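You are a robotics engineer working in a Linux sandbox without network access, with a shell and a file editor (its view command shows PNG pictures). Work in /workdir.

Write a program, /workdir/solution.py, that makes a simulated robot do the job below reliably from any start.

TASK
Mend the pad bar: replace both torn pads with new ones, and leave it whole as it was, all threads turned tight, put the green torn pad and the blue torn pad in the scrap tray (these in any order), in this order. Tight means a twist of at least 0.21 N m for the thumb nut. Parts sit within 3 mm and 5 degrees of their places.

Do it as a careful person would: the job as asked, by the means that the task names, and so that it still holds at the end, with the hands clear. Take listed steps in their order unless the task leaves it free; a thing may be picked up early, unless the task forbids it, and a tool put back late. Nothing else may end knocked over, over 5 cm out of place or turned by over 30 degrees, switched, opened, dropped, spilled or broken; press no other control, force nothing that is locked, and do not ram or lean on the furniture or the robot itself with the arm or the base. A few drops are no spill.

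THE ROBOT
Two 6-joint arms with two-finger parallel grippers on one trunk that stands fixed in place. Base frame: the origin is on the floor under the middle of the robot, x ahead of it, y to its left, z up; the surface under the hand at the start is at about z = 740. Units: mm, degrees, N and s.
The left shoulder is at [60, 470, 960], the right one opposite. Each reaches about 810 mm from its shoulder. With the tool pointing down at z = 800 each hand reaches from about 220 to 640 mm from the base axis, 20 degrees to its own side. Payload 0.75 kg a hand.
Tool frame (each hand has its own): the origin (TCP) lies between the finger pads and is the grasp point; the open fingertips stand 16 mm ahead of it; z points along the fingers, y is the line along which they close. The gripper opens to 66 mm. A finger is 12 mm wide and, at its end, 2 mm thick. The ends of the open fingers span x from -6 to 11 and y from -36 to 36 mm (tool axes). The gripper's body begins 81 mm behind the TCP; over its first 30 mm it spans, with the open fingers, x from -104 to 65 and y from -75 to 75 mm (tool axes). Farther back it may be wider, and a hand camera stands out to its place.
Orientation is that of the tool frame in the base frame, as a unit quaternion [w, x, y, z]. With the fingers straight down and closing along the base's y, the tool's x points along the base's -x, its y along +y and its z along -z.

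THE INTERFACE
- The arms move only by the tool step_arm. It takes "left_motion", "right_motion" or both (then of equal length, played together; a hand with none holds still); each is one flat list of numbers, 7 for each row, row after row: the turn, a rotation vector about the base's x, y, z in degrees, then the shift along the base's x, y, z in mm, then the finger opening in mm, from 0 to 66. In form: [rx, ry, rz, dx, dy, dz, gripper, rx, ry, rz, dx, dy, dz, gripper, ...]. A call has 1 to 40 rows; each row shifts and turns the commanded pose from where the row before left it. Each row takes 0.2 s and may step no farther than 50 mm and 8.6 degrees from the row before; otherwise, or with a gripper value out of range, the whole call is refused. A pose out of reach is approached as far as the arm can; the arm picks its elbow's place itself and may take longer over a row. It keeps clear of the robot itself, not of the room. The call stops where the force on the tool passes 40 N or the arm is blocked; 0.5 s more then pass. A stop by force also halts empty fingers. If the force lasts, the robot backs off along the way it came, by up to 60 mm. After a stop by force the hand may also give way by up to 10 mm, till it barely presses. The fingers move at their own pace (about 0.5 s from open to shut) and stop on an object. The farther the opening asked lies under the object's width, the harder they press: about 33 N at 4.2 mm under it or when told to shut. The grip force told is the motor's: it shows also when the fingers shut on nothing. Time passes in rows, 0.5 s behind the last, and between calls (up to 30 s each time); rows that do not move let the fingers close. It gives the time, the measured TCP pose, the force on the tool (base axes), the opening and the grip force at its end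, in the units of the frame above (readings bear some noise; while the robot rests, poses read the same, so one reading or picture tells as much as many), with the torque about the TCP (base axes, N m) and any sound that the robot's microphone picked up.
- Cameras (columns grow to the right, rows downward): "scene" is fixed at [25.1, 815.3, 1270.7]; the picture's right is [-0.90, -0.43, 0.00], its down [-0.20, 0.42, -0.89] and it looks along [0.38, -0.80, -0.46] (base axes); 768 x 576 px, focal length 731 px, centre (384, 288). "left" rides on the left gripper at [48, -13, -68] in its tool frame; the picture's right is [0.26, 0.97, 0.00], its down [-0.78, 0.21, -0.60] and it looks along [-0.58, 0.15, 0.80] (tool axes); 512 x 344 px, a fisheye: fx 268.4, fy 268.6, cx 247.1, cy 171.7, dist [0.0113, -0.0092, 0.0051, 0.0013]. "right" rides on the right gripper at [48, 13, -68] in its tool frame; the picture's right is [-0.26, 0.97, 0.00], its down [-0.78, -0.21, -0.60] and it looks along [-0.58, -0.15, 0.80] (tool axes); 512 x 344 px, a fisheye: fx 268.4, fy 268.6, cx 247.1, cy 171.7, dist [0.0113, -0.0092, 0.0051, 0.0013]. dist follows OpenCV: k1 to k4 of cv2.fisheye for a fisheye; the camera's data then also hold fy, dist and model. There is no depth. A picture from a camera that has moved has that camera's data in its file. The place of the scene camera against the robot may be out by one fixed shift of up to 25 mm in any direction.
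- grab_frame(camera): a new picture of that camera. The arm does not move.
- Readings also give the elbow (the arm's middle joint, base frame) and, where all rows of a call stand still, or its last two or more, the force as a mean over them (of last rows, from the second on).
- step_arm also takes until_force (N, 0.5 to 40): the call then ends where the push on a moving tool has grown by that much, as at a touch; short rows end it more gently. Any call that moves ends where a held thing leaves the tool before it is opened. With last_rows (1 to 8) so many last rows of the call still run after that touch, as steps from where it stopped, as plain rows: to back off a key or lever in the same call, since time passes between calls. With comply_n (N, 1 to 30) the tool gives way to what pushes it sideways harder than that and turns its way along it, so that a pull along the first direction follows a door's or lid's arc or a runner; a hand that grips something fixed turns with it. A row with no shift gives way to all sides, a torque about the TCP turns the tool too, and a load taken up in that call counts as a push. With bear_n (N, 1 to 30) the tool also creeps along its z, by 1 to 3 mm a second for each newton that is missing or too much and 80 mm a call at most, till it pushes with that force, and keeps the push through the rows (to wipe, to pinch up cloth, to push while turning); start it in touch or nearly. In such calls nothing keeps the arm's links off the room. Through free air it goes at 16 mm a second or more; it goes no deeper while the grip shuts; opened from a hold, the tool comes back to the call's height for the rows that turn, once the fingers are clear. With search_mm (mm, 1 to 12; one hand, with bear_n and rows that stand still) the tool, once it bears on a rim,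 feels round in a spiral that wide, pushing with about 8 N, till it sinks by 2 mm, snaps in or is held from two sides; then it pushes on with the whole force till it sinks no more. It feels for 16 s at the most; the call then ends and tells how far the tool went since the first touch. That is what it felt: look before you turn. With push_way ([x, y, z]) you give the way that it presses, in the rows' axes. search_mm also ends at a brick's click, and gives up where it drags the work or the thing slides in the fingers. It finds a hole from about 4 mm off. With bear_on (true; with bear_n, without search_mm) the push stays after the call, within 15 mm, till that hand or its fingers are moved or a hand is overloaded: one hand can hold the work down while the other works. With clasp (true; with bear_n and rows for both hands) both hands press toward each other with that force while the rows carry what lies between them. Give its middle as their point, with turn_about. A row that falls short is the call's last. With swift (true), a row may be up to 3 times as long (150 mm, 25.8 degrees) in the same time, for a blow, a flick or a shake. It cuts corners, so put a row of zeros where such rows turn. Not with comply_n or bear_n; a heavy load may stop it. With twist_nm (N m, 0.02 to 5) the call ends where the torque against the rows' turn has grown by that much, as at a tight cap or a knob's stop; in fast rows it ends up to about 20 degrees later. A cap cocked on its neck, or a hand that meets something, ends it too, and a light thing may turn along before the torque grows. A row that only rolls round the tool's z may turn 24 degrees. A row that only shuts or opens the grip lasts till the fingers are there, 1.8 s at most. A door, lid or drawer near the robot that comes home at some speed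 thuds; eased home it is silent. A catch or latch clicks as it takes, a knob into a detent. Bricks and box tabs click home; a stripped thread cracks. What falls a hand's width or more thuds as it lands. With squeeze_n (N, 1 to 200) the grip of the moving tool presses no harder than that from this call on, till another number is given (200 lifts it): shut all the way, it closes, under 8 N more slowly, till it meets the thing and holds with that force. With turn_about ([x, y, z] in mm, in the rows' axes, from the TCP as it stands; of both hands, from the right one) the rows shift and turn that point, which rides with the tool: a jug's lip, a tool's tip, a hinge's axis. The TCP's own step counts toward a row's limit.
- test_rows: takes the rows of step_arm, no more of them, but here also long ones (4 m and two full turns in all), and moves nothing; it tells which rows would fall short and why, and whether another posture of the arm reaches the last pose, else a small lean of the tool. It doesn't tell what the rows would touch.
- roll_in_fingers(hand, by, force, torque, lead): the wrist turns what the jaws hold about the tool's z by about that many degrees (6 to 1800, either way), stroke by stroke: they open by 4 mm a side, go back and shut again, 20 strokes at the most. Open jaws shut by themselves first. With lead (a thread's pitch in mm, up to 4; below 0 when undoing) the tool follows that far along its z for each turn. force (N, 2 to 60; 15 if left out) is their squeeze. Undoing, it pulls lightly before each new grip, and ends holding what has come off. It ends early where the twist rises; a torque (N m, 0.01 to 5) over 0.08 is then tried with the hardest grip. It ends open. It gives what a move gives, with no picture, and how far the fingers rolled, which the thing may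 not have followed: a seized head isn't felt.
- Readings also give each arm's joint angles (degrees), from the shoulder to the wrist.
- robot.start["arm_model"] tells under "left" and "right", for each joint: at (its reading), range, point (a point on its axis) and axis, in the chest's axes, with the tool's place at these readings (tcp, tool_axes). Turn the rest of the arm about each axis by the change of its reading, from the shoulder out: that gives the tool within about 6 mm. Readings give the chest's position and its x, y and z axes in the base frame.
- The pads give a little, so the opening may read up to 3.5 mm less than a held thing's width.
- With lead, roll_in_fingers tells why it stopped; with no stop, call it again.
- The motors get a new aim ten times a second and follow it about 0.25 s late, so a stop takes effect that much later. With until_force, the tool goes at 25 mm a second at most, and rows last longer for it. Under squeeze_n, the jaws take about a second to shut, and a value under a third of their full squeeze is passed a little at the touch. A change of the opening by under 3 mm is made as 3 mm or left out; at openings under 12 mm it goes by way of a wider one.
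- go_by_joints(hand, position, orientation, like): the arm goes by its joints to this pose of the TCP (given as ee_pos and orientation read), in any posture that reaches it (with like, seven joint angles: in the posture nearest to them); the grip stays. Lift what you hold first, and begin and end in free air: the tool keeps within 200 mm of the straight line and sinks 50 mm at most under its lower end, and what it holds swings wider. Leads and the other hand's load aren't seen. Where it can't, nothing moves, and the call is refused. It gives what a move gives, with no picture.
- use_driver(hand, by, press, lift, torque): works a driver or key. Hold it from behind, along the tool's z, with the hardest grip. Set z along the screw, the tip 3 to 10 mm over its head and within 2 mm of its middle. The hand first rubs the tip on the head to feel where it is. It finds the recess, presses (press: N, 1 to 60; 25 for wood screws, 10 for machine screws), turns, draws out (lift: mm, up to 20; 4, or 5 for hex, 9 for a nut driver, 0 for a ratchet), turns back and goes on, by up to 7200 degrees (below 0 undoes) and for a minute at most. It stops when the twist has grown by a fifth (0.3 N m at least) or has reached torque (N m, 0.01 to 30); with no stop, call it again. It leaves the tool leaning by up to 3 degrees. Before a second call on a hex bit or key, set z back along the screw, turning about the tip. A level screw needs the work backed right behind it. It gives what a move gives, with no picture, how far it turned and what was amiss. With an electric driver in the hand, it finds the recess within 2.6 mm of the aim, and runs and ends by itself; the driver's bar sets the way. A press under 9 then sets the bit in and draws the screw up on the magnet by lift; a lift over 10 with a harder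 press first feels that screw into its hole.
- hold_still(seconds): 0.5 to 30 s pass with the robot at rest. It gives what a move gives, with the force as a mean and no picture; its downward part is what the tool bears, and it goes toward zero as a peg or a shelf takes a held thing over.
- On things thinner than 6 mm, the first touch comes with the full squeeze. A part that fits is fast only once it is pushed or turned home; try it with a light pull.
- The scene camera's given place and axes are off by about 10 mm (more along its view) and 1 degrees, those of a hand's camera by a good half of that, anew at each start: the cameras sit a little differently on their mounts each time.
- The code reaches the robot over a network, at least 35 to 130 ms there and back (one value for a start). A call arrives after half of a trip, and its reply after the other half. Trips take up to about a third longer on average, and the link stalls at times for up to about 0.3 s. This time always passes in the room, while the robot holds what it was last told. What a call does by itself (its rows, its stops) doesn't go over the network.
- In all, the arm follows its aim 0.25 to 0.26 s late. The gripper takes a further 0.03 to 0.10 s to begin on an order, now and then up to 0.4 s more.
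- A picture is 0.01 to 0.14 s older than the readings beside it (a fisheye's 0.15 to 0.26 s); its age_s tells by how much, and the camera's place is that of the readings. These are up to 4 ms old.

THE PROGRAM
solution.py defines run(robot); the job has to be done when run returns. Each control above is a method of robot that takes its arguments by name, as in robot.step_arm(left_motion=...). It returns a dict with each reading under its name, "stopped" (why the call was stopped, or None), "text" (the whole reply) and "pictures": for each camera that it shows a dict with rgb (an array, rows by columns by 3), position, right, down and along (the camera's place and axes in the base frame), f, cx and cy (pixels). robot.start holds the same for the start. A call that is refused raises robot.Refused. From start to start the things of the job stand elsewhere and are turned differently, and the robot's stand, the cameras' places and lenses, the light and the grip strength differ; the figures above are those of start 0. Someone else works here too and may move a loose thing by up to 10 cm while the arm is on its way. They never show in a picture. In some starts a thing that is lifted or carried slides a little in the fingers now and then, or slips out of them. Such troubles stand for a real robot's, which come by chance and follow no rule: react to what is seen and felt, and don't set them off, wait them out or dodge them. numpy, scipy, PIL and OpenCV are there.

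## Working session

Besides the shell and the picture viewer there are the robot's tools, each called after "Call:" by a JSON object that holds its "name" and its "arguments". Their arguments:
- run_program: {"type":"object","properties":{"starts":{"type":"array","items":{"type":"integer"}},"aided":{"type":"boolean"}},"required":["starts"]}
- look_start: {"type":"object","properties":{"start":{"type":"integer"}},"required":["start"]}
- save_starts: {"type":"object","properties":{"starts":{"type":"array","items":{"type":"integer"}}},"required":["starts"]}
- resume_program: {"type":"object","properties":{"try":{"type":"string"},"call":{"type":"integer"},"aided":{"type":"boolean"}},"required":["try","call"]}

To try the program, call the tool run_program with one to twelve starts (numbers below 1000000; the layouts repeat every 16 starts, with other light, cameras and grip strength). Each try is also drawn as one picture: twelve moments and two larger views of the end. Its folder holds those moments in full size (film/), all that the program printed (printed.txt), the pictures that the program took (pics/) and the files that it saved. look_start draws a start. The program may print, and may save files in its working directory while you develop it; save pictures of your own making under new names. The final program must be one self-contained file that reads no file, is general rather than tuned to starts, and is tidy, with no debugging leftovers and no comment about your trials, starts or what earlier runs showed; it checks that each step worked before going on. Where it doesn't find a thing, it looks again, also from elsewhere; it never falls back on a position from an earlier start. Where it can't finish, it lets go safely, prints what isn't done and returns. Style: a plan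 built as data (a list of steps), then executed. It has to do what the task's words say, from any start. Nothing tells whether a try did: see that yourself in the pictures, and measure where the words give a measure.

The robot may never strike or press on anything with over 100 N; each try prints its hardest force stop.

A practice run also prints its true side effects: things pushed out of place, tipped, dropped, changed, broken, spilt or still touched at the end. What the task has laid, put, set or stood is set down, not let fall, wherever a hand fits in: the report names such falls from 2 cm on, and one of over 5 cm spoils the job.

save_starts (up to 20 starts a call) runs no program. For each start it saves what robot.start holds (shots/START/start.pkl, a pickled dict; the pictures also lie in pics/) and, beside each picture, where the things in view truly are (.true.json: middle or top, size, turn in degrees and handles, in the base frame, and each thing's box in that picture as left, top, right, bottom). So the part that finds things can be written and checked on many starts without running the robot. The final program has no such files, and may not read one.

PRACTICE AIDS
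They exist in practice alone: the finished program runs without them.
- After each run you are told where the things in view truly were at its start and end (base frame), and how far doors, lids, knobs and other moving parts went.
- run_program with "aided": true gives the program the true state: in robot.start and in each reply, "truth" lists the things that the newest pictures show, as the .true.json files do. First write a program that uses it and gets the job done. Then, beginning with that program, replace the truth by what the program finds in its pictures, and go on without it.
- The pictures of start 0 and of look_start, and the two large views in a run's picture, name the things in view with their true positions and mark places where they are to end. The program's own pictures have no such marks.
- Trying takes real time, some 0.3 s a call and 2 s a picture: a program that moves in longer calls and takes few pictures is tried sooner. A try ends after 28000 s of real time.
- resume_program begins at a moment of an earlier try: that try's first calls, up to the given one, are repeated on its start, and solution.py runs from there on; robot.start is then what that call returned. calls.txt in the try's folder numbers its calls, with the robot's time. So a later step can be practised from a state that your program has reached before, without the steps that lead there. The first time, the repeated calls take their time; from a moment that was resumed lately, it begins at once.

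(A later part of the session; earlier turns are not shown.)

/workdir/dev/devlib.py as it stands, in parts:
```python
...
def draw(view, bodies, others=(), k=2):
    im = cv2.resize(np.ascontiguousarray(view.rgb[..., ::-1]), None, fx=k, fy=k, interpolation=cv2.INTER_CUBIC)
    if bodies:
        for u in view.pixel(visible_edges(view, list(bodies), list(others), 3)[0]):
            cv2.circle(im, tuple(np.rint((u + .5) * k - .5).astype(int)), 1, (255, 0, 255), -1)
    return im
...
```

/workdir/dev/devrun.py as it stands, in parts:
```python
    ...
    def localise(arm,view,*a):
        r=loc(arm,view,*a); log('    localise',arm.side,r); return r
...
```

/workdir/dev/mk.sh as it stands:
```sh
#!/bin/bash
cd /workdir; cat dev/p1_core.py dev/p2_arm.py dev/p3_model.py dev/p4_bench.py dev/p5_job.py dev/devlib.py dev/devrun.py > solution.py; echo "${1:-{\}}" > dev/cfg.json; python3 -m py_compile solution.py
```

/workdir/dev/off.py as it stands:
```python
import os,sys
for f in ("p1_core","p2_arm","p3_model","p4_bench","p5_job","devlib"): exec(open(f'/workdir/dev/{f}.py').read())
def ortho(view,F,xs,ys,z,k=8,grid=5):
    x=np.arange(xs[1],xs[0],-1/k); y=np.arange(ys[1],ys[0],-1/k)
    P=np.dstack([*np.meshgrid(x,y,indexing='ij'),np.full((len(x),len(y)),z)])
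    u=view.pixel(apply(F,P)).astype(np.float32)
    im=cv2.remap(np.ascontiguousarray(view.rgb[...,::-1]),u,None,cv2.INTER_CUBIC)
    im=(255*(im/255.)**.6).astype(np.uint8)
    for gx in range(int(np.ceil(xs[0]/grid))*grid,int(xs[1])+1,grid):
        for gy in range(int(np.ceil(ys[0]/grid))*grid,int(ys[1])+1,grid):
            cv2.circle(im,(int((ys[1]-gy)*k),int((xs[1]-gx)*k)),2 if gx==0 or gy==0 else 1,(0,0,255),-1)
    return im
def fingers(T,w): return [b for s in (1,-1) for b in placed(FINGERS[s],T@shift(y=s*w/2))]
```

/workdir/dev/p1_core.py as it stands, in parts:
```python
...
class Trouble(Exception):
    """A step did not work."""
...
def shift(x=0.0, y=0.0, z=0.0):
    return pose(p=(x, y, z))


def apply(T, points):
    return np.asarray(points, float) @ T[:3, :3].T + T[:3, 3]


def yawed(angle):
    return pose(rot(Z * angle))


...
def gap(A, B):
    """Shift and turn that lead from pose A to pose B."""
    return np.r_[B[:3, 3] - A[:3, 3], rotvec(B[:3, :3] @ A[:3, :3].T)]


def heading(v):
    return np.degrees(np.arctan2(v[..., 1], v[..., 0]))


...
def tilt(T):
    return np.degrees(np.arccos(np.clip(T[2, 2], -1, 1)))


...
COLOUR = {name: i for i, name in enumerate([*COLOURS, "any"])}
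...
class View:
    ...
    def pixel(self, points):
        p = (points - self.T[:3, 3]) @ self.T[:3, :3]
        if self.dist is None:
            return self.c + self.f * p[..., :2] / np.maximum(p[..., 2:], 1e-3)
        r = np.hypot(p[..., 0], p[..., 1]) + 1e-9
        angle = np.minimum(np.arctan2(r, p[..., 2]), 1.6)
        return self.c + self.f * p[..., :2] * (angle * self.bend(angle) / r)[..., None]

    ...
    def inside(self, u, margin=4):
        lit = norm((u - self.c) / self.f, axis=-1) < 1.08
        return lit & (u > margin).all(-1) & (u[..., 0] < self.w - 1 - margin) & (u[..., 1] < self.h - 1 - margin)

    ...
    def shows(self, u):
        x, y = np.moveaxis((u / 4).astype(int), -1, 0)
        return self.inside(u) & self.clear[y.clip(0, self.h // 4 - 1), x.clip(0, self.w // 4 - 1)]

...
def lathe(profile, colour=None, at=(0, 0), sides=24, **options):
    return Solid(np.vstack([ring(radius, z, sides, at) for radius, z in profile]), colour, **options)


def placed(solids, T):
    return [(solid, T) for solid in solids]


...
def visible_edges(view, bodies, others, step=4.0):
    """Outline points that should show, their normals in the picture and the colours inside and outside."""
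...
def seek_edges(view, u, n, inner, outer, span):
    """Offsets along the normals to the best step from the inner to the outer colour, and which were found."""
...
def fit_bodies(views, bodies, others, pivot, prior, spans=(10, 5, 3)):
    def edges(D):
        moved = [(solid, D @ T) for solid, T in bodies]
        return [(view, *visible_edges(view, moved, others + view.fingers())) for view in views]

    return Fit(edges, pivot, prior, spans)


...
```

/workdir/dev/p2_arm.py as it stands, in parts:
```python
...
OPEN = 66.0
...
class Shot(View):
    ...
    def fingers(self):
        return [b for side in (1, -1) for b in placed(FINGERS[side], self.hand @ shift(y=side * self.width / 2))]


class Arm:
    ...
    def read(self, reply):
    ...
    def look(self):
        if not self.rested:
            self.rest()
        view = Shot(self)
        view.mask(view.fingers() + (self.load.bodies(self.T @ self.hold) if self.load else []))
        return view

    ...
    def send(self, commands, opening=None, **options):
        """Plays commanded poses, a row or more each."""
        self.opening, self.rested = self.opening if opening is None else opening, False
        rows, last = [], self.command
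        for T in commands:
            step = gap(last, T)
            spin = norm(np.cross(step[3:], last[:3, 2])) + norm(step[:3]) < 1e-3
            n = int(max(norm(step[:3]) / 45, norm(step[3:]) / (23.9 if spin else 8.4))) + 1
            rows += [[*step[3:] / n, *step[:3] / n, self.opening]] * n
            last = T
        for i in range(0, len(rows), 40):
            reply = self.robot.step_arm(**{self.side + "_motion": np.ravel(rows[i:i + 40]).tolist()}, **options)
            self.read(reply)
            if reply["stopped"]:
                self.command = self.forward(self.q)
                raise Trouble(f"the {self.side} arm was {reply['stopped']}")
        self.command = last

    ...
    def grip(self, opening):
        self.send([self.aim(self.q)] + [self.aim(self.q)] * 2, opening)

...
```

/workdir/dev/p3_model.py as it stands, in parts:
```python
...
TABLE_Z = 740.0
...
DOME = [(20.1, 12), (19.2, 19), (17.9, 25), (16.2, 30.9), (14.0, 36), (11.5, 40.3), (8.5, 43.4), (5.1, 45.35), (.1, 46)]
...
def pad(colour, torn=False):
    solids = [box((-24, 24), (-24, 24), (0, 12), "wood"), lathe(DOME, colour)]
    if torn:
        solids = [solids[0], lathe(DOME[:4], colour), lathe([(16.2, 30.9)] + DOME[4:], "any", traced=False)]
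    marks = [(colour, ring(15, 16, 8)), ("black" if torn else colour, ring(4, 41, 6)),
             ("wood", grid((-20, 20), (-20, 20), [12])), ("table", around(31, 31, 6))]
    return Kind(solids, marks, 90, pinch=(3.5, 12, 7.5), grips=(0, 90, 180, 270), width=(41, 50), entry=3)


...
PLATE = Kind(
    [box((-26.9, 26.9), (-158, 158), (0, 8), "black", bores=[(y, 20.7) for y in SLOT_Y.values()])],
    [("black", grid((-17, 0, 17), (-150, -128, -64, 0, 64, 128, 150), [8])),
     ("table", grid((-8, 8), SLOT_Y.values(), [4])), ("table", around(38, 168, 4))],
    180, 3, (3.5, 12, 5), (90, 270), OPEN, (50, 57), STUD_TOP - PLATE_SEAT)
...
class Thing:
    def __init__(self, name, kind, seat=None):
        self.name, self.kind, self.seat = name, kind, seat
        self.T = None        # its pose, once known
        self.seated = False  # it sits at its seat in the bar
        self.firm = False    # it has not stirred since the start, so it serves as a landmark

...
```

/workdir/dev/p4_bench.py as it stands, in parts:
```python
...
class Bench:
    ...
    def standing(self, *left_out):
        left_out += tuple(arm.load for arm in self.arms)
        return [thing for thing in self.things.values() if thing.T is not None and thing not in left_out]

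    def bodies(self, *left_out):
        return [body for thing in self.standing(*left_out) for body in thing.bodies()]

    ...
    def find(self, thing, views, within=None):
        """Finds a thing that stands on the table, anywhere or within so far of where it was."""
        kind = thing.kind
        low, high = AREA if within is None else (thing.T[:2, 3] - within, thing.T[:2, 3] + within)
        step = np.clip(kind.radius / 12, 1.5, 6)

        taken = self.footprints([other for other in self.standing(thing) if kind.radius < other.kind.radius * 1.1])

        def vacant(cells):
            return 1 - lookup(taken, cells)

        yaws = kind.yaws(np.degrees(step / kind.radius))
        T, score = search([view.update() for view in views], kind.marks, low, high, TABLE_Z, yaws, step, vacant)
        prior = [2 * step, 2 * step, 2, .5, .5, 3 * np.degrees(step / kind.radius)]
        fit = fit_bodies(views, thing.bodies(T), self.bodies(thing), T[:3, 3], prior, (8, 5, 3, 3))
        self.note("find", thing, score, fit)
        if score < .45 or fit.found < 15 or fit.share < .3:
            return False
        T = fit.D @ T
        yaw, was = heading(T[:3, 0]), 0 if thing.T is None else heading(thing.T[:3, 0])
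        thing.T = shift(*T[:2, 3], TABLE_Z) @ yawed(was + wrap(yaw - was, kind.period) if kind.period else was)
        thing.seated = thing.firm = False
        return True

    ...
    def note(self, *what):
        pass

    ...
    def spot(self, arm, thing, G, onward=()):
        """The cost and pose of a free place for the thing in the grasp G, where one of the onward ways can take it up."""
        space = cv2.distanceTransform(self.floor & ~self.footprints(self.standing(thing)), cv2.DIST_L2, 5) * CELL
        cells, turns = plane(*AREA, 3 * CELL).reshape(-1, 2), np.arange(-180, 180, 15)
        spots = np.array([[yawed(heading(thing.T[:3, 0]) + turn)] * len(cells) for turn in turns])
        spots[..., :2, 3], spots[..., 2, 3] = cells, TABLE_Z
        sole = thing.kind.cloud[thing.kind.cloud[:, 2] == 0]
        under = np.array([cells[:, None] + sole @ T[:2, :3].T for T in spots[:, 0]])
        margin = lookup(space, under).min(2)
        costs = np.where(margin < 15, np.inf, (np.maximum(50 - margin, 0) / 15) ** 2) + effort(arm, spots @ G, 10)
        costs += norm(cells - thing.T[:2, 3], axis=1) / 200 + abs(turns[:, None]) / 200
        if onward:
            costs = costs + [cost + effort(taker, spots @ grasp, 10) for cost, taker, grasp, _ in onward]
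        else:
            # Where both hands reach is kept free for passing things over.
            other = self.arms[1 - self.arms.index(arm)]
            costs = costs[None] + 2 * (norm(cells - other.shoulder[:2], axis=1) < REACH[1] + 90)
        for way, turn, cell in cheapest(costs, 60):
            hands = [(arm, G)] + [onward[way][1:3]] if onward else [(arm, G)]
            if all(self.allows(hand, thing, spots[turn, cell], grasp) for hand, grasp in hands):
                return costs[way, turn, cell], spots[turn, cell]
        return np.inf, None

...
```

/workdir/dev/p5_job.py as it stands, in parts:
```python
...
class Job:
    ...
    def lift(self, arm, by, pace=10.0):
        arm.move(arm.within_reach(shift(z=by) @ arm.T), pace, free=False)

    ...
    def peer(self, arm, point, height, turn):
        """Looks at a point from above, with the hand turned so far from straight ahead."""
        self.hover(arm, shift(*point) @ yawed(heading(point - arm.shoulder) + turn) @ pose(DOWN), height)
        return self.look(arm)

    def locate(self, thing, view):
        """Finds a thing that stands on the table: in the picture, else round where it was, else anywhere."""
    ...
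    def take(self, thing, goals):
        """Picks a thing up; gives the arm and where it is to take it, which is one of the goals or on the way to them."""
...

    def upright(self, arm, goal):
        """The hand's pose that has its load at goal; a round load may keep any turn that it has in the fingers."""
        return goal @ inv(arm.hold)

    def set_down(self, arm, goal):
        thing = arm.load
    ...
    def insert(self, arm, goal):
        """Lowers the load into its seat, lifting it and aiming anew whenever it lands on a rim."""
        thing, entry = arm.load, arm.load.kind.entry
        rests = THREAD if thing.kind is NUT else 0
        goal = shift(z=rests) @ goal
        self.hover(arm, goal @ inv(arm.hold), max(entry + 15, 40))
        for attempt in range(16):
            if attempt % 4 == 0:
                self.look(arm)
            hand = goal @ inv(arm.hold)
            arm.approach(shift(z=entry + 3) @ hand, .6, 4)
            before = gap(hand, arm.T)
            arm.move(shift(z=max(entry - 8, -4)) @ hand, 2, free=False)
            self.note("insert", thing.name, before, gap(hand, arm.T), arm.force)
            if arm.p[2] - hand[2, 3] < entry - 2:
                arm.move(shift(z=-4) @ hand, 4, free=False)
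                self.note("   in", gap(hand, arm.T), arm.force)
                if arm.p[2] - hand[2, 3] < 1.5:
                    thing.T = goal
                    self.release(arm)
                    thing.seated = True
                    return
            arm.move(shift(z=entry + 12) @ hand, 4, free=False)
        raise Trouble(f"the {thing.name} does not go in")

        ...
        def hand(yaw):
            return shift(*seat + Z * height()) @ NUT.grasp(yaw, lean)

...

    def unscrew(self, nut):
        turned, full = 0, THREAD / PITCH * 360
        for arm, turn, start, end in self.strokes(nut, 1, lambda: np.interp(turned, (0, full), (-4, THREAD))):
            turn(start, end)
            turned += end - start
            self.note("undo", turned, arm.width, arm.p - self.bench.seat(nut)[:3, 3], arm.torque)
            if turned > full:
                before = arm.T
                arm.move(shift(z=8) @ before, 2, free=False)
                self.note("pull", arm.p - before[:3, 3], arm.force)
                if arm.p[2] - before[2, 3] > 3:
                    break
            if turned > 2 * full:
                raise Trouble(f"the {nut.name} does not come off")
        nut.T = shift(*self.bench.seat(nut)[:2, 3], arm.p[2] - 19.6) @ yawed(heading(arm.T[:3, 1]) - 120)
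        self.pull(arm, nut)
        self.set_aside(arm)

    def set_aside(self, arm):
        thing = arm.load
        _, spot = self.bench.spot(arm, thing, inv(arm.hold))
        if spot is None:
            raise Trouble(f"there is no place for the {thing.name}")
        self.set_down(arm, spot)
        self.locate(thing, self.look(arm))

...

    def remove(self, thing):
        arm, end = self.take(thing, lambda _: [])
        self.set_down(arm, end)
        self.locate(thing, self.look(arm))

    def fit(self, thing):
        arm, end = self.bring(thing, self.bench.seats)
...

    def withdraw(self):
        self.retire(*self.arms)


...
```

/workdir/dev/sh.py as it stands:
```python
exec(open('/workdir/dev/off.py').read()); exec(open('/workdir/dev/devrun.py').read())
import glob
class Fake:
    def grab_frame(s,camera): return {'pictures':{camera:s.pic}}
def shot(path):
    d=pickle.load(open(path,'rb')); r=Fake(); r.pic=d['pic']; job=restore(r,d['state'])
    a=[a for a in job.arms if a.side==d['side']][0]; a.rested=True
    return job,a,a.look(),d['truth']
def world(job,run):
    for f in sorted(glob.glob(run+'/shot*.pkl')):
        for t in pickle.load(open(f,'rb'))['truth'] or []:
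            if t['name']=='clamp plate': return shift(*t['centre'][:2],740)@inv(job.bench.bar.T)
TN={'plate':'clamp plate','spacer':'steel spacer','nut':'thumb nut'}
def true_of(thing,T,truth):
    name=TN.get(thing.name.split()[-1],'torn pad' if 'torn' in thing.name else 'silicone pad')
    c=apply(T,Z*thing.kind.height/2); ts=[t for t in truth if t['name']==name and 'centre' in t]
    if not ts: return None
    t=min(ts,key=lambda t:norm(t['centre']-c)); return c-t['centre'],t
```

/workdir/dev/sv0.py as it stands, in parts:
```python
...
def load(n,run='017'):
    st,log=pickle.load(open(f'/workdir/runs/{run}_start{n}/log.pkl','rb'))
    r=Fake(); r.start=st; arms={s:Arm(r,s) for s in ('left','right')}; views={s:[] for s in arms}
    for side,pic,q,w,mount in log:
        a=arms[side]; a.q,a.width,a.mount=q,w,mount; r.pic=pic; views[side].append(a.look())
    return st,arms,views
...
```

```bash
cd /workdir; cat > /tmp/c1.py <<'E'
exec(open('/workdir/dev/sh.py').read())
ims=[]
for run,n in (('018_start28',261),('018_start28',307),('018_start28',362),('025_start31',0)):
    fs=sorted(glob.glob(f'/workdir/runs/{run}/shot*.pkl'))
    f=fs[0] if n==0 else f'/workdir/runs/{run}/shot{n:04d}.pkl'
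    job,a,v,truth=shot(f); W=world(job,'/workdir/runs/018_start'+run[-2:])
    if a.load:
        T=v.hand@a.hold; print(a.load.name,true_of(a.load,W@T,truth))
        im=draw(v,a.load.bodies(T),v.fingers(),2)
    else:
        im=draw(v,job.bench.bodies(),v.fingers(),2)
    ims.append(im[:, 112:912])
cv2.imwrite('/tmp/o.png',np.vstack([np.hstack(ims[:2]),np.hstack(ims[2:])]))
E
python3 /tmp/c1.py
```

```text
torn green pad (array([ 0.96,  0.5 , -0.57]), {'name': 'torn pad', 'centre': [381.0, 297.0, 809.0], 'size': [48.0, 48.0, 46.0], 'yaw': -90.0, 'tilt': 1, 'foot_top_z': [785.0, 833.0]})
new blue pad (array([-0.76,  0.5 ,  0.  ]), {'name': 'silicone pad', 'centre': [354.0, -103.0, 785.0], 'size': [48.0, 48.0, 46.0], 'yaw': -66.0, 'tilt': 0, 'foot_top_z': [762.0, 809.0]})
new green pad (array([-0.63, -1.67, -0.27]), {'name': 'silicone pad', 'centre': [253.0, 79.0, 778.0], 'size': [48.0, 48.0, 46.0], 'yaw': -86.0, 'tilt': 3, 'foot_top_z': [753.0, 803.0]})
```

View /tmp/o.png

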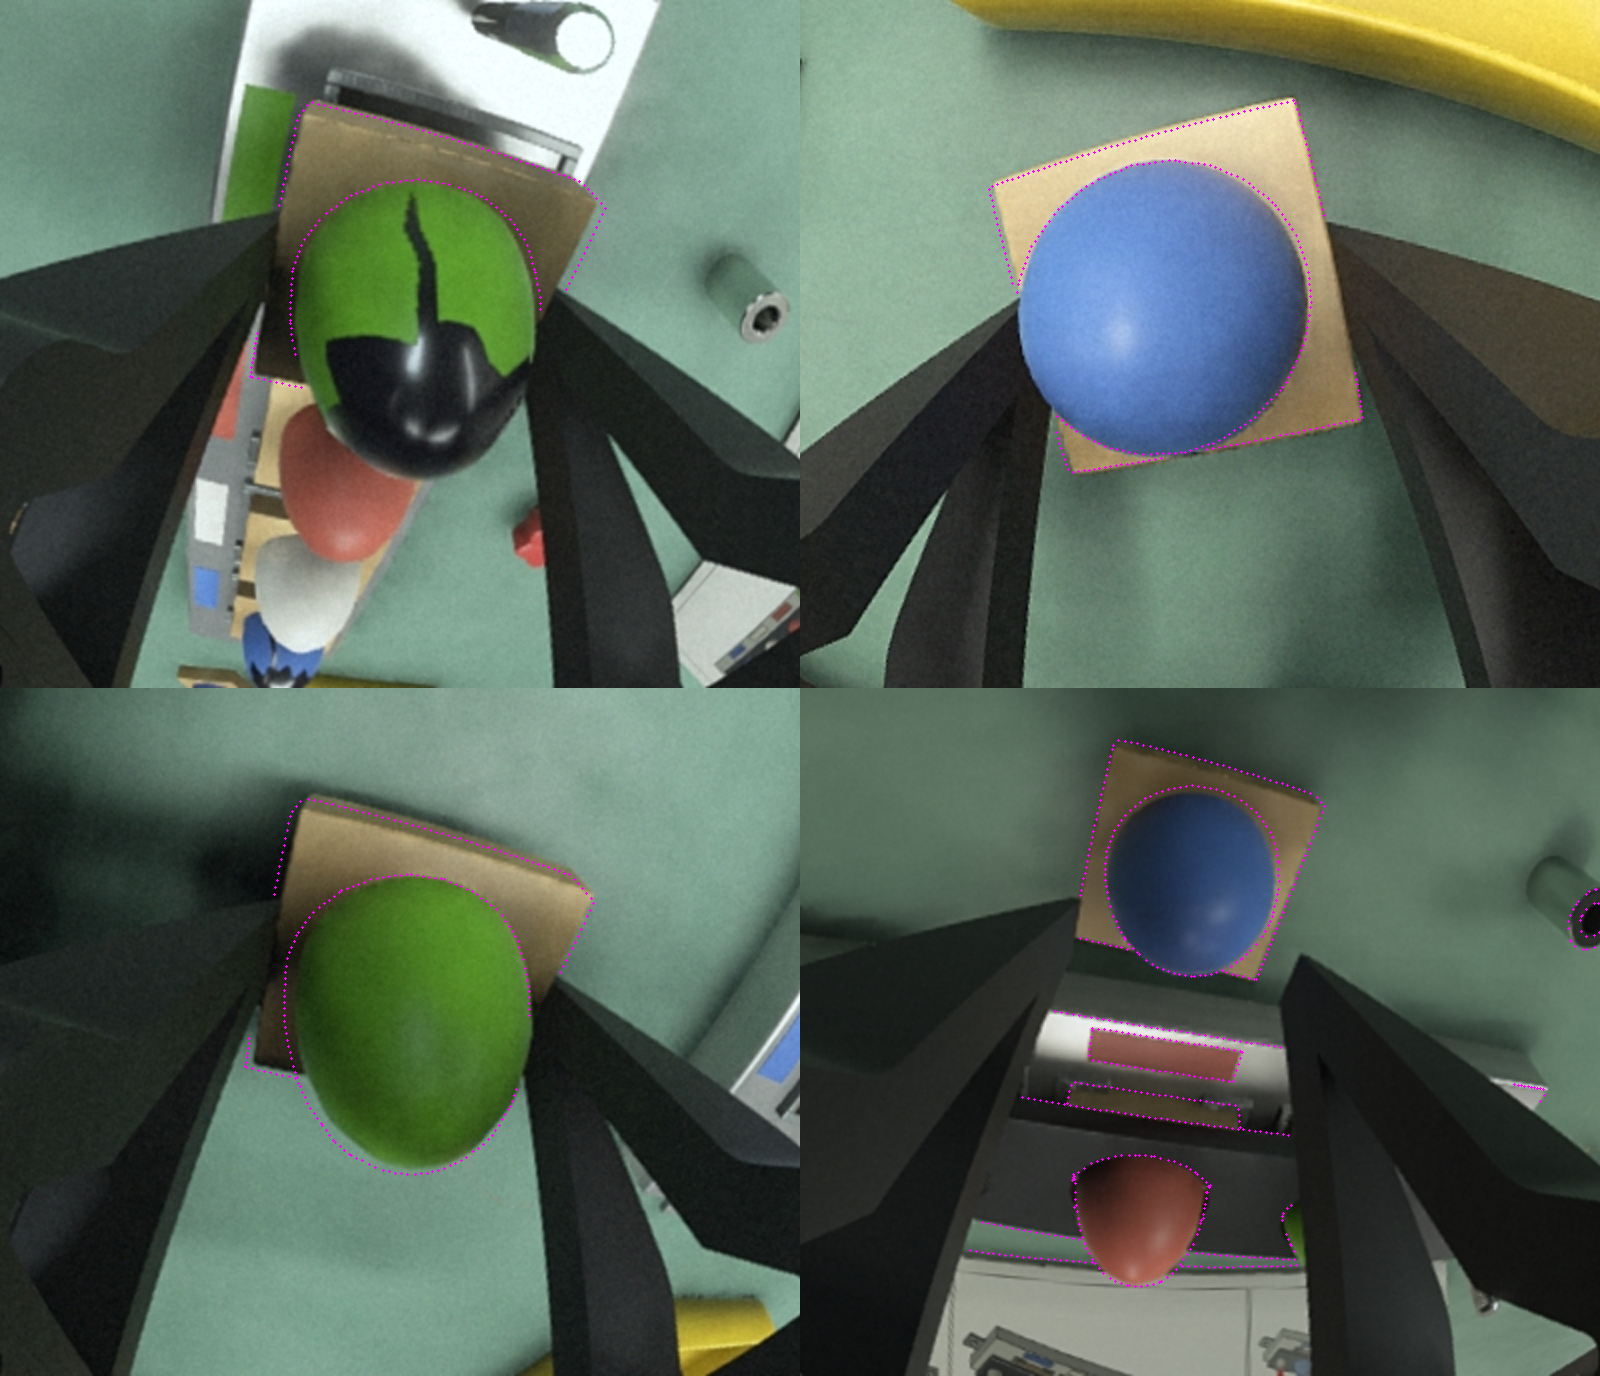

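```bash
cd /workdir; cat > /tmp/c2.py <<'E'
exec(open('/workdir/dev/sh.py').read())
data=[]
for run in ('018_start28','018_start31'):
    for f in sorted(glob.glob(f'/workdir/runs/{run}/shot*.pkl')):
        job,a,v,truth=shot(f)
        if job.bench.floor is None: continue
        job.bench.localise(v)
        for t in job.things.values():
            if 'pad' not in t.name or t.T is None: continue
            T=v.hand@a.hold if a.load is t else t.T
            if any(x.load is t for x in job.arms if x is not a): continue
            if a.load is t: T=shift(*T[:3,3])@yawed(heading(T[:3,0]))
            u=v.pixel(apply(T,[(0,0,20)]))
            d=norm(T[:3,3]-v.T[:3,3])
            if d<210 and v.inside(u,60)[0] and v.shows(u)[0] or a.load is t:
                others=job.bench.bodies(t)+(a.load.bodies(v.hand@a.hold) if a.load and a.load is not t else [])
                v.like=v.like.astype(np.float16)
                data.append([v,t.name,T,others,a.load is t,d])
print(len(data),[(d[1],int(d[5])) for d in data])
prof=np.array([(19.3, 12), (18.7, 19), (17.6, 25), (16.1, 30.9), (14.0, 36), (11.5, 40.3), (8.5, 43.4), (5.1, 45.35), (.1, 46)])
for it in range(4):
    DOME[:]=[tuple(p) for p in prof]; res=[]; wood=[]; xs=[]
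    for v,name,T,others,held,d in data:
        if 'torn' in name: continue
        k=pad(name.split()[-2]); 
        fit=fit_bodies([v],placed(k.solids,T),others,T[:3,3],[3,3,3 if held else .05,1 if held else .05,1 if held else .05,3],(8,4,3))
        if fit.share<.5: continue
        T2=fit.D@T; xs.append((held,*fit.x))
        P,n,i,o=visible_edges(v,placed(k.solids,T2),others+v.fingers(),2)
        off,ok=seek_edges(v,v.pixel(P),n,i,o,3); L=apply(inv(T2),P); mm=off*norm(P-v.T[:3,3],axis=1)/268
        m=ok&(i!=COLOUR['wood']); res+=list(zip(L[m,2],mm[m])); m=ok&(i==COLOUR['wood']); wood+=list(zip(L[m,2],mm[m]))
    res=np.array(res); wood=np.array(wood); xs=np.array(xs)
    j=abs(res[:,:1]-prof[:,1]).argmin(1); dl=np.array([np.median(res[j==i,1]) if (j==i).sum()>5 else 0 for i in range(len(prof))])
    print(it,dl,np.bincount(j),'wood',[round(np.median(wood[m,1]),2) for m in (wood[:,0]<1,wood[:,0]>11)],'held',xs[xs[:,0]==1,1:].mean(0))
    tg=np.gradient(prof,axis=0); tg/=norm(tg,axis=1,keepdims=True); nn=tg[:,::-1]*(1,-1); nn[0]=1,0; nn[-1]=0,1
    prof=prof+nn*dl[:,None]
print(prof.round(2).tolist())
E
time python3 /tmp/c2.py
```

```text
34 [('torn green pad', 193), ('torn green pad', 179), ('white pad', 165), ('torn blue pad', 202), ('torn blue pad', 208), ('torn green pad', 146), ('red pad', 175), ('torn green pad', 97), ('torn green pad', 101), ('torn green pad', 142), ('torn blue pad', 145), ('torn blue pad', 98), ('torn blue pad', 102), ('torn blue pad', 136), ('new blue pad', 140), ('new blue pad', 90), ('torn blue pad', 172), ('new blue pad', 89), ('new blue pad', 89), ('torn blue pad', 170), ('new blue pad', 122), ('new green pad', 143), ('new green pad', 99), ('new green pad', 101), ('torn green pad', 192), ('new green pad', 141), ('red pad', 175), ('torn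 green pad', 183), ('torn green pad', 173), ('torn blue pad', 175), ('torn blue pad', 191), ('white pad', 157), ('torn blue pad', 195), ('torn blue pad', 197)]
0 [-0.12 -0.02  0.08 -0.01 -0.01 -0.25  0.05  0.    0.  ] [385 366 217 283 201 126  83] wood [np.float64(0.05), np.float64(-0.04)] held [ 0.49 -0.07  0.38 -0.19 -0.4  -0.15]
1 [-0.08  0.    0.03 -0.02 -0.02 -0.11 -0.01  0.    0.  ] [357 356 306 239 227  86  98] wood [np.float64(0.02), np.float64(-0.04)] held [ 0.5  -0.05  0.43 -0.34 -0.52 -0.16]
2 [-0.03 -0.03  0.   -0.02 -0.04 -0.06 -0.02  0.    0.  ] [327 376 316 242 234  56 115] wood [np.float64(0.01), np.float64(-0.04)] held [ 0.53 -0.03  0.46 -0.25 -0.61 -0.11]
3 [-0.01 -0.01 -0.   -0.01 -0.01 -0.03 -0.04  0.    0.  ] [328 365 339 233 233  57 115] wood [np.float64(-0.0), np.float64(-0.04)] held [ 0.53 -0.02  0.53 -0.29 -0.63 -0.12]
[[19.06, 12.0], [18.64, 18.99], [17.71, 25.02], [16.05, 30.88], [13.94, 35.97], [11.14, 40.04], [8.49, 43.39], [5.1, 45.35], [0.1, 46.0]]
real	0m17.423s
user	0m19.420s
sys	0m0.496s
```

```bash
cd /workdir; cp -r dev dev_bak1 2>/dev/null; mv dev_bak1 /tmp/; python3 - <<'E'
import re
p='dev/p3_model.py'; s=open(p).read()
s=re.sub(r"DOME = \[.*\]\n","DOME = [(19.05, 12), (18.6, 19), (17.7, 25), (16.05, 30.9), (13.9, 36), (11.15, 40), (8.4, 43.4), (5.1, 45.35), (.1, 46)]\n",s)
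s=s.replace("lathe([(16.2, 30.9)] + DOME[4:], \"any\", traced=False)","lathe(DOME[3:], \"any\", traced=False)")
s=s.replace("""        self.firm = False ""","""        self.lost = False    # it has fallen or been pushed, and T is only where it was last
        self.firm = False """)
open(p,'w').write(s)
p='dev/p4_bench.py'; s=open(p).read()
s=s.replace("if thing.T is not None and thing not in left_out]","if thing.T is not None and not thing.lost and thing not in left_out]")
s=s.replace("thing.seated = thing.firm = False\n        return True","thing.seated = thing.firm = thing.lost = False\n        return True")
s=s.replace("costs += norm(cells - thing.T[:2, 3], axis=1) / 200 + abs(turns[:, None]) / 200","costs += (norm(cells - thing.T[:2, 3], axis=1) + abs(turns[:, None]) * (1 + thing.kind.radius / 60)) / 150")
open(p,'w').write(s)
p='dev/p5_job.py'; s=open(p).read()
s=s.replace('''    def upright(self, arm, goal):
        """The hand's pose that has its load at goal; a round load may keep any turn that it has in the fingers."""
        return goal @ inv(arm.hold)

''','')
s=s.replace('''            if attempt % 4 == 0:
                self.look(arm)
''','''            self.look(arm)
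''')
s=s.replace('''            if arm.p[2] - hand[2, 3] < entry - 2:
''','''            if thing.kind is PLATE:
                self.look(arm)
                self.note("   plate", gap(goal, arm.T @ arm.hold))
                hand = goal @ inv(arm.hold)
            if arm.p[2] - hand[2, 3] < entry - 2 and tilt(arm.T @ arm.hold) < (2 if thing.kind is PLATE else 9):
''')
s=s.replace('''    def remove(self, thing):
        arm, end = self.take(thing, lambda _: [])
        self.set_down(arm, end)
        self.locate(thing, self.look(arm))
''','''    def remove(self, thing):
        if thing.seated:
            arm, end = self.take(thing, lambda _: [])
            self.set_down(arm, end)
            self.locate(thing, self.look(arm))
''')
s=s.replace('''    def unscrew(self, nut):
''','''    def unscrew(self, nut):
        if not nut.seated:
            return
''')
s=s.replace('''    def withdraw(self):''','''    def recover(self):
        for arm in self.out:
            thing = arm.load
            if thing and arm.width > 8:
                self.lift(arm, 30, 4)
                self.set_aside(arm)
                continue
            if thing:
                thing.T, thing.lost, arm.load = arm.T @ arm.hold, True, None
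            arm.grip(min(max(arm.opening, arm.width + 10), OPEN))
            self.lift(arm, 40, 5)
            arm.grip(OPEN)
        for thing in self.things.values():
            if thing.lost:
                self.hunt(thing)

    def hunt(self, thing):
        arm, point = self.out[0], np.r_[thing.T[:2, 3], TABLE_Z]
        views = [self.peer(arm, point, height, turn) for height, turn in ((190, 0), (150, 70), (150, -70))]
        if not self.bench.find(thing, views, 160):
            raise SystemError(f"the {thing.name} is not found")

    def withdraw(self):''')
s+='''
def perform(job, step):
    action, *names = step
    for attempt in range(5):
        try:
            if attempt:
                job.recover()
            getattr(job, action)(*[job.things[name] for name in names])
            return True
        except Trouble as trouble:
            print(f"{' '.join(step)}: {trouble}")
            job.note("TROUBLE", trouble)
    return False

'''
open(p,'w').write(s)
p='dev/p2_arm.py'; s=open(p).read()
s=s.replace('''raise Trouble(f"the {self.side} arm was {reply['stopped']}")''','''raise Trouble(f"the {self.side} arm stopped: {reply['stopped'].split(': ', 1)[-1].split(';')[0]}")''')
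open(p,'w').write(s)
E
dev/mk.sh; python3 - <<'E'
import pickle
s=pickle.load(open('/workdir/shots/0/start.pkl','rb')); print(s['arm_model']['left']['range'], s['arm_model']['left']['axis'], s['arm_model']['left']['point'])
E
```

```text
[[-175.0, 175.0], [-104.0, 70.0], [0.0, 0.0], [2.0, 178.0], [-175.0, 175.0], [-105.0, 126.0], [-175.0, 175.0]] [[0.0, 0.0, -1.0], [0.6176, 0.7865, 0.0], [0.0, 0.0, 0.0], [0.6176, 0.7865, 0.0], [-0.7829, 0.6148, 0.095], [0.6175, 0.7865, -0.0007], [0.0151, -0.011, 0.9998]] [[60.0, 470.0, -48.0], [60.0, 470.0, 0.0], [60.0, 470.0, 0.0], [94.2, 443.1, 302.7], [250.8, 320.2, 283.7], [329.1, 258.7, 274.2], [327.5, 259.8, 169.5]]
```

Call:
{"name": "run_program", "arguments": {"starts": [32,34,36,37,38,39,41,44], "aided": true}}

```text
start 32: the program ran to its end; ended at 30 s after 19 calls; force stops 0; side effects: none; picture: runs/026_start32/film.png
truly, at the start (base frame, mm): silicone pad middle [280.0, 40.0, 763.0], turned 159.0 degrees; silicone pad middle [435.0, 232.0, 783.0], turned -90.0 degrees; silicone pad middle [435.0, 168.0, 783.0], turned -90.0 degrees; silicone pad middle [365.0, -190.0, 763.0], turned 163.0 degrees; clamp plate middle [435.0, 200.0, 776.0], turned -90.0 degrees; steel spacer middle [435.0, 342.0, 792.0], turned -90.0 degrees; steel spacer middle [435.0, 58.0, 792.0], turned -90.0 degrees; thumb nut middle [435.0, 342.0, 813.0], turned -90.0 degrees; thumb nut middle [435.0, 58.0, 813.0], turned -90.0 degrees; torn pad middle [435.0, 296.0, 783.0], turned -90.0 degrees; torn pad middle [435.0, 104.0, 783.0], turned -90.0 degrees; scrap tray top [510.0, -125.0, 744.0], turned -90.0 degrees; scrap tray middle [510.0, -125.0, 755.0], turned -90.0 degrees; pad bar leaflet middle [668.0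, 259.0, 873.0], turned -86.0 degrees
truly, at the end (base frame, mm): silicone pad middle [280.0, 40.0, 763.0], turned 159.0 degrees; silicone pad middle [435.0, 232.0, 783.0], turned -90.0 degrees; silicone pad middle [435.0, 168.0, 783.0], turned -90.0 degrees; silicone pad middle [365.0, -190.0, 763.0], turned 163.0 degrees; clamp plate middle [435.0, 200.0, 776.0], turned -90.0 degrees; steel spacer middle [435.0, 342.0, 792.0], turned -90.0 degrees; steel spacer middle [435.0, 58.0, 792.0], turned -90.0 degrees; thumb nut middle [435.0, 342.0, 813.0], turned -90.0 degrees; thumb nut middle [435.0, 58.0, 813.0], turned -90.0 degrees; torn pad middle [435.0, 296.0, 783.0], turned -90.0 degrees; torn pad middle [435.0, 104.0, 783.0], turned -90.0 degrees; scrap tray top [510.0, -125.0, 744.0], turned -90.0 degrees
survey: the left arm has no free way
survey: the left arm has no free way
survey: the left arm has no free way
survey: the left arm has no free way
survey: the left arm cannot reach [ 351.  326. 1227.]
FAILED 0 ('survey',) 19
steps 0 real 17 s

start 34: the program ran to its end; ended at 475 s after 264 calls; force stops 1, the hardest at 40 N; side effects: none; picture: runs/026_start34/film.png
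truly, at the start (base frame, mm): silicone pad middle [377.0, 39.0, 763.0], turned -57.0 degrees; silicone pad middle [485.0, 82.0, 783.0], turned -90.0 degrees; silicone pad middle [485.0, 18.0, 783.0], turned -90.0 degrees; silicone pad middle [315.0, -82.0, 763.0], turned -107.0 degrees; clamp plate middle [485.0, 50.0, 776.0], turned -90.0 degrees; steel spacer middle [485.0, 192.0, 792.0], turned -90.0 degrees; steel spacer middle [485.0, -92.0, 792.0], turned -90.0 degrees; thumb nut middle [485.0, 192.0, 813.0], turned -90.0 degrees; thumb nut middle [485.0, -92.0, 813.0], turned -90.0 degrees; torn pad middle [485.0, 146.0, 783.0], turned -90.0 degrees; torn pad middle [485.0, -46.0, 783.0], turned -90.0 degrees; scrap tray top [452.0, -359.0, 744.0], turned -96.0 degrees; scrap tray middle [452.0, -359.0, 755.0], turned -96.0 degrees; pad bar leaflet middle [678.0, 56.0, 873.0], turned -80.0 degrees
truly, at the end (base frame, mm): silicone pad middle [377.0, 39.0, 763.0], turned -57.0 degrees; silicone pad middle [485.0, 82.0, 783.0], turned -90.0 degrees; silicone pad middle [484.0, 18.0, 783.0], turned -90.0 degrees; silicone pad middle [315.0, -82.0, 763.0], turned -107.0 degrees; clamp plate middle [479.0, 48.0, 796.0], turned -87.0 degrees; steel spacer middle [376.0, 196.0, 752.0], turned -90.0 degrees; steel spacer middle [504.0, -188.0, 752.0], turned -88.0 degrees; thumb nut middle [491.0, 306.0, 749.0], turned 40.0 degrees; thumb nut middle [426.0, -177.0, 749.0], turned 41.0 degrees; torn pad middle [485.0, 146.0, 783.0], turned -90.0 degrees; torn pad middle [485.0, -46.0, 783.0], turned -90.0 degrees; scrap tray top [452.0, -359.0, 744.0], turned -96.0 degrees; pad bar leaflet middle [678.0, 56.0, 873.0], turned -80.0 degrees; scrap tray middle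 [452.0, -359.0, 755.0], turned -96.0 degrees
remove plate: the left arm stopped: the force on the tool passed its limit at 40 N (the readings are from after the stop)
remove plate: there is no place for the plate
remove plate: the left arm stopped: the held thing left the tool
FAILED 5 ('remove', 'plate') 264 SystemError('the plate is not found')
steps 5 real 333 s

start 36: the program ran to its end; ended at 472 s after 259 calls; force stops 0; side effects: none; picture: runs/026_start36/film.png
truly, at the start (base frame, mm): silicone pad middle [329.0, -63.0, 763.0], turned 80.0 degrees; silicone pad middle [435.0, 82.0, 783.0], turned -90.0 degrees; silicone pad middle [435.0, 18.0, 783.0], turned -90.0 degrees; silicone pad middle [555.0, -112.0, 763.0], turned -47.0 degrees; clamp plate middle [435.0, 50.0, 776.0], turned -90.0 degrees; steel spacer middle [435.0, 192.0, 792.0], turned -90.0 degrees; steel spacer middle [435.0, -92.0, 792.0], turned -90.0 degrees; thumb nut middle [435.0, 192.0, 813.0], turned -90.0 degrees; thumb nut middle [435.0, -92.0, 813.0], turned -90.0 degrees; torn pad middle [435.0, 146.0, 783.0], turned -90.0 degrees; torn pad middle [435.0, -46.0, 783.0], turned -90.0 degrees; scrap tray top [418.0, -342.0, 744.0], turned 105.0 degrees; scrap tray middle [418.0, -342.0, 755.0], turned 105.0 degrees; pad bar leaflet middle [650.0, 185.0, 873.0], turned -73.0 degrees
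truly, at the end (base frame, mm): silicone pad middle [329.0, -63.0, 763.0], turned 80.0 degrees; silicone pad middle [435.0, 82.0, 783.0], turned -90.0 degrees; silicone pad middle [435.0, 18.0, 783.0], turned -90.0 degrees; silicone pad middle [555.0, -112.0, 763.0], turned -47.0 degrees; clamp plate middle [434.0, 50.0, 791.0], turned -90.0 degrees; steel spacer middle [328.0, 187.0, 752.0], turned -90.0 degrees; steel spacer middle [478.0, -190.0, 752.0], turned -89.0 degrees; thumb nut middle [387.0, 291.0, 749.0], turned -20.0 degrees; thumb nut middle [359.0, -175.0, 749.0], turned 45.0 degrees; torn pad middle [435.0, 146.0, 783.0], turned -90.0 degrees; torn pad middle [435.0, -46.0, 783.0], turned -90.0 degrees; scrap tray top [418.0, -342.0, 744.0], turned 105.0 degrees; scrap tray middle [418.0, -342.0, 755.0], turned 105.0 degrees; pad bar leaflet middle [650.0, 185.0, 873.0], turned -73.0 degrees
remove plate: the left arm stopped: the held thing left the tool
FAILED 5 ('remove', 'plate') 259 SystemError('the plate is not found')
steps 5 real 345 s

start 37: the program ran to its end; ended at 907 s after 546 calls; force stops 0; side effects: pb plate is still touched; picture: runs/026_start37/film.png
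truly, at the start (base frame, mm): silicone pad middle [339.0, 185.0, 763.0], turned -72.0 degrees; silicone pad middle [435.0, 132.0, 783.0], turned -90.0 degrees; silicone pad middle [435.0, 68.0, 783.0], turned -90.0 degrees; silicone pad middle [310.0, -348.0, 763.0], turned -50.0 degrees; clamp plate middle [435.0, 100.0, 776.0], turned -90.0 degrees; steel spacer middle [435.0, 242.0, 792.0], turned -90.0 degrees; steel spacer middle [435.0, -42.0, 792.0], turned -90.0 degrees; thumb nut middle [435.0, 242.0, 813.0], turned -90.0 degrees; thumb nut middle [435.0, -42.0, 813.0], turned -90.0 degrees; torn pad middle [435.0, 196.0, 783.0], turned -90.0 degrees; torn pad middle [435.0, 4.0, 783.0], turned -90.0 degrees; scrap tray top [510.0, -225.0, 744.0], turned -90.0 degrees; pad bar leaflet middle [606.0, 173.0, 873.0], turned -92.0 degrees; scrap tray middle [510.0, -225.0, 755.0], turned -90.0 degrees
truly, at the end (base frame, mm): silicone pad middle [435.0, 196.0, 783.0], turned -90.0 degrees; silicone pad middle [435.0, 132.0, 783.0], turned -90.0 degrees; silicone pad middle [435.0, 68.0, 783.0], turned -90.0 degrees; silicone pad middle [435.0, 2.0, 786.0], turned 178.0 degrees; clamp plate middle [433.0, 101.0, 923.0], turned -91.0 degrees; steel spacer middle [323.0, 273.0, 752.0], turned -91.0 degrees; steel spacer middle [301.0, -180.0, 752.0], turned -90.0 degrees; thumb nut middle [434.0, 355.0, 749.0], turned 43.0 degrees; thumb nut middle [377.0, -153.0, 749.0], turned 48.0 degrees; torn pad middle [454.0, 446.0, 763.0], turned -90.0 degrees; torn pad middle [373.0, -245.0, 763.0], turned -90.0 degrees; scrap tray top [510.0, -225.0, 744.0], turned -90.0 degrees; pad bar leaflet middle [606.0, 173.0, 873.0], turned -92.0 degrees; scrap tray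 middle [510.0, -225.0, 755.0], turned -90.0 degrees
fit plate: the plate does not go in
fit plate: there is no place for the plate
fit plate: there is no place for the plate
fit plate: there is no place for the plate
fit plate: there is no place for the plate
FAILED 10 ('fit', 'plate') 546
steps 10 real 709 s

start 38: the program ran to its end; ended at 722 s after 394 calls; force stops 0; side effects: none; picture: runs/026_start38/film.png
truly, at the start (base frame, mm): silicone pad middle [230.0, -100.0, 763.0], turned 135.0 degrees; silicone pad middle [335.0, 182.0, 783.0], turned -90.0 degrees; silicone pad middle [335.0, 118.0, 783.0], turned -90.0 degrees; silicone pad middle [439.0, 152.0, 763.0], turned -63.0 degrees; clamp plate middle [335.0, 150.0, 776.0], turned -90.0 degrees; steel spacer middle [335.0, 292.0, 792.0], turned -90.0 degrees; steel spacer middle [335.0, 8.0, 792.0], turned -90.0 degrees; thumb nut middle [335.0, 292.0, 813.0], turned -90.0 degrees; thumb nut middle [335.0, 8.0, 813.0], turned -90.0 degrees; torn pad middle [335.0, 246.0, 783.0], turned -90.0 degrees; torn pad middle [335.0, 54.0, 783.0], turned -90.0 degrees; scrap tray top [326.0, -260.0, 744.0], turned -157.0 degrees; scrap tray middle [326.0, -260.0, 755.0], turned -157.0 degrees; pad bar leaflet middle [597.0, 158.0, 873.0], turned -88.0 degrees
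truly, at the end (base frame, mm): silicone pad middle [224.0, -163.0, 763.0], turned 137.0 degrees; silicone pad middle [335.0, 182.0, 783.0], turned -90.0 degrees; silicone pad middle [335.0, 54.0, 783.0], turned 0.0 degrees; clamp plate middle [448.0, 527.0, 744.0], turned -30.0 degrees; steel spacer middle [427.0, -131.0, 752.0], turned -89.0 degrees; thumb nut middle [235.0, 210.0, 749.0], turned 16.0 degrees; torn pad middle [351.0, 458.0, 763.0], turned -45.0 degrees; torn pad middle [228.0, 61.0, 763.0], turned -90.0 degrees; scrap tray top [326.0, -260.0, 744.0], turned -157.0 degrees; scrap tray middle [326.0, -260.0, 755.0], turned -157.0 degrees
fit new green pad: the fingers did not close on the new green pad
fit new green pad: the fingers did not close on the new green pad
fit new green pad: the fingers did not close on the new green pad
fit new green pad: the fingers did not close on the new green pad
fit new green pad: the fingers did not close on the new green pad
FAILED 9 ('fit', 'new green pad') 394
steps 9 real 515 s

start 39: the program ran to its end; ended at 452 s after 250 calls; force stops 0; side effects: none; picture: runs/026_start39/film.png
truly, at the start (base frame, mm): silicone pad middle [329.0, -267.0, 763.0], turned 145.0 degrees; silicone pad middle [385.0, 182.0, 783.0], turned -90.0 degrees; silicone pad middle [385.0, 118.0, 783.0], turned -90.0 degrees; silicone pad middle [303.0, 79.0, 763.0], turned -158.0 degrees; clamp plate middle [385.0, 150.0, 776.0], turned -90.0 degrees; steel spacer middle [385.0, 292.0, 792.0], turned -90.0 degrees; steel spacer middle [385.0, 8.0, 792.0], turned -90.0 degrees; thumb nut middle [385.0, 292.0, 813.0], turned -90.0 degrees; thumb nut middle [385.0, 8.0, 813.0], turned -90.0 degrees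; torn pad middle [385.0, 246.0, 783.0], turned -90.0 degrees; torn pad middle [385.0, 54.0, 783.0], turned -90.0 degrees; scrap tray top [460.0, -175.0, 744.0], turned -90.0 degrees; pad bar leaflet middle [595.0, 259.0, 873.0], turned -87.0 degrees; scrap tray middle [460.0, -175.0, 755.0], turned -90.0 degrees
truly, at the end (base frame, mm): silicone pad middle [329.0, -267.0, 763.0], turned 145.0 degrees; silicone pad middle [385.0, 182.0, 783.0], turned -90.0 degrees; silicone pad middle [385.0, 118.0, 783.0], turned -90.0 degrees; silicone pad middle [303.0, 79.0, 763.0], turned -158.0 degrees; clamp plate middle [385.0, 150.0, 790.0], turned -90.0 degrees; steel spacer middle [275.0, 252.0, 752.0], turned -91.0 degrees; steel spacer middle [337.0, -168.0, 752.0], turned -89.0 degrees; thumb nut middle [396.0, 401.0, 749.0], turned 62.0 degrees; thumb nut middle [216.0, 208.0, 749.0], turned -9.0 degrees; torn pad middle [385.0, 246.0, 783.0], turned -90.0 degrees; torn pad middle [385.0, 54.0, 783.0], turned -90.0 degrees; scrap tray top [460.0, -175.0, 744.0], turned -90.0 degrees; pad bar leaflet middle [595.0, 259.0, 873.0], turned -87.0 degrees; scrap tray middle [460.0, -175.0, 755.0], turned -90.0 degrees
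remove plate: the left arm stopped: the held thing left the tool
FAILED 5 ('remove', 'plate') 250 SystemError('the plate is not found')
steps 5 real 336 s

start 41: the program ran to its end; ended at 26 s after 14 calls; force stops 0; side effects: none; picture: runs/026_start41/film.png
truly, at the start (base frame, mm): silicone pad middle [284.0, -153.0, 763.0], turned -48.0 degrees; silicone pad middle [385.0, 82.0, 783.0], turned -90.0 degrees; silicone pad middle [385.0, 18.0, 783.0], turned -90.0 degrees; silicone pad middle [512.0, -85.0, 763.0], turned -109.0 degrees; clamp plate middle [385.0, 50.0, 776.0], turned -90.0 degrees; steel spacer middle [385.0, 192.0, 792.0], turned -90.0 degrees; steel spacer middle [385.0, -92.0, 792.0], turned -90.0 degrees; thumb nut middle [385.0, 192.0, 813.0], turned -90.0 degrees; thumb nut middle [385.0, -92.0, 813.0], turned -90.0 degrees; torn pad middle [385.0, 146.0, 783.0], turned -90.0 degrees; torn pad middle [385.0, -46.0, 783.0], turned -90.0 degrees; scrap tray top [460.0, -275.0, 744.0], turned -90.0 degrees; scrap tray middle [460.0, -275.0, 755.0], turned -90.0 degrees; pad bar leaflet middle [663.0, 50.0, 873.0], turned -91.0 degrees
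truly, at the end (base frame, mm): silicone pad middle [284.0, -153.0, 763.0], turned -48.0 degrees; silicone pad middle [385.0, 82.0, 783.0], turned -90.0 degrees; silicone pad middle [385.0, 18.0, 783.0], turned -90.0 degrees; silicone pad middle [512.0, -85.0, 763.0], turned -109.0 degrees; clamp plate middle [385.0, 50.0, 776.0], turned -90.0 degrees; steel spacer middle [385.0, 192.0, 792.0], turned -90.0 degrees; steel spacer middle [385.0, -92.0, 792.0], turned -90.0 degrees; thumb nut middle [385.0, 192.0, 813.0], turned -90.0 degrees; thumb nut middle [385.0, -92.0, 813.0], turned -90.0 degrees; torn pad middle [385.0, 146.0, 783.0], turned -90.0 degrees; torn pad middle [385.0, -46.0, 783.0], turned -90.0 degrees; scrap tray top [460.0, -275.0, 744.0], turned -90.0 degrees
survey: the right arm has no free way
survey: the right arm has no free way
survey: the right arm has no free way
survey: the right arm has no free way
survey: the right arm cannot reach [ 290. -202. 1219.]
FAILED 0 ('survey',) 14
steps 0 real 14 s

start 44: the program ran to its end; ended at 1036 s after 713 calls; force stops 0; side effects: none; picture: runs/026_start44/film.png
truly, at the start (base frame, mm): silicone pad middle [255.0, 72.0, 763.0], turned -86.0 degrees; silicone pad middle [385.0, 232.0, 783.0], turned -90.0 degrees; silicone pad middle [385.0, 168.0, 783.0], turned -90.0 degrees; silicone pad middle [354.0, -103.0, 763.0], turned -65.0 degrees; clamp plate middle [385.0, 200.0, 776.0], turned -90.0 degrees; steel spacer middle [385.0, 342.0, 792.0], turned -90.0 degrees; steel spacer middle [385.0, 58.0, 792.0], turned -90.0 degrees; thumb nut middle [385.0, 342.0, 813.0], turned -90.0 degrees; thumb nut middle [385.0, 58.0, 813.0], turned -90.0 degrees; torn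 pad middle [385.0, 296.0, 783.0], turned -90.0 degrees; torn pad middle [385.0, 104.0, 783.0], turned -90.0 degrees; scrap tray top [460.0, -125.0, 744.0], turned -90.0 degrees; scrap tray middle [460.0, -125.0, 755.0], turned -90.0 degrees; pad bar leaflet middle [654.0, 307.0, 873.0], turned -74.0 degrees
truly, at the end (base frame, mm): silicone pad middle [385.0, 296.0, 783.0], turned -90.0 degrees; silicone pad middle [385.0, 232.0, 783.0], turned -90.0 degrees; silicone pad middle [385.0, 168.0, 783.0], turned -90.0 degrees; silicone pad middle [386.0, 104.0, 783.0], turned -90.0 degrees; clamp plate middle [385.0, 200.0, 779.0], turned -90.0 degrees; steel spacer middle [385.0, 342.0, 799.0], turned -92.0 degrees; steel spacer middle [386.0, 58.0, 791.0], turned -91.0 degrees; thumb nut middle [541.0, 282.0, 749.0], turned 139.0 degrees; thumb nut middle [385.0, 58.0, 813.0], turned 177.0 degrees; torn pad middle [259.0, 269.0, 763.0], turned -90.0 degrees; torn pad middle [490.0, 92.0, 763.0], turned -90.0 degrees; scrap tray top [460.0, -125.0, 744.0], turned -90.0 degrees; pad bar leaflet middle [654.0, 307.0, 873.0], turned -74.0 degrees; scrap tray middle [460.0, -125.0, 755.0], turned -90.0 degrees
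fit plate: the left arm stopped: the held thing left the tool
tighten left nut: the left nut is not on its stud
tighten left nut: the left nut is not on its stud
tighten left nut: the left nut is not on its stud
tighten left nut: the left nut is not on its stud
tighten left nut: the left nut is not on its stud
FAILED 16 ('tighten', 'left nut') 713
steps 16 real 817 s
```

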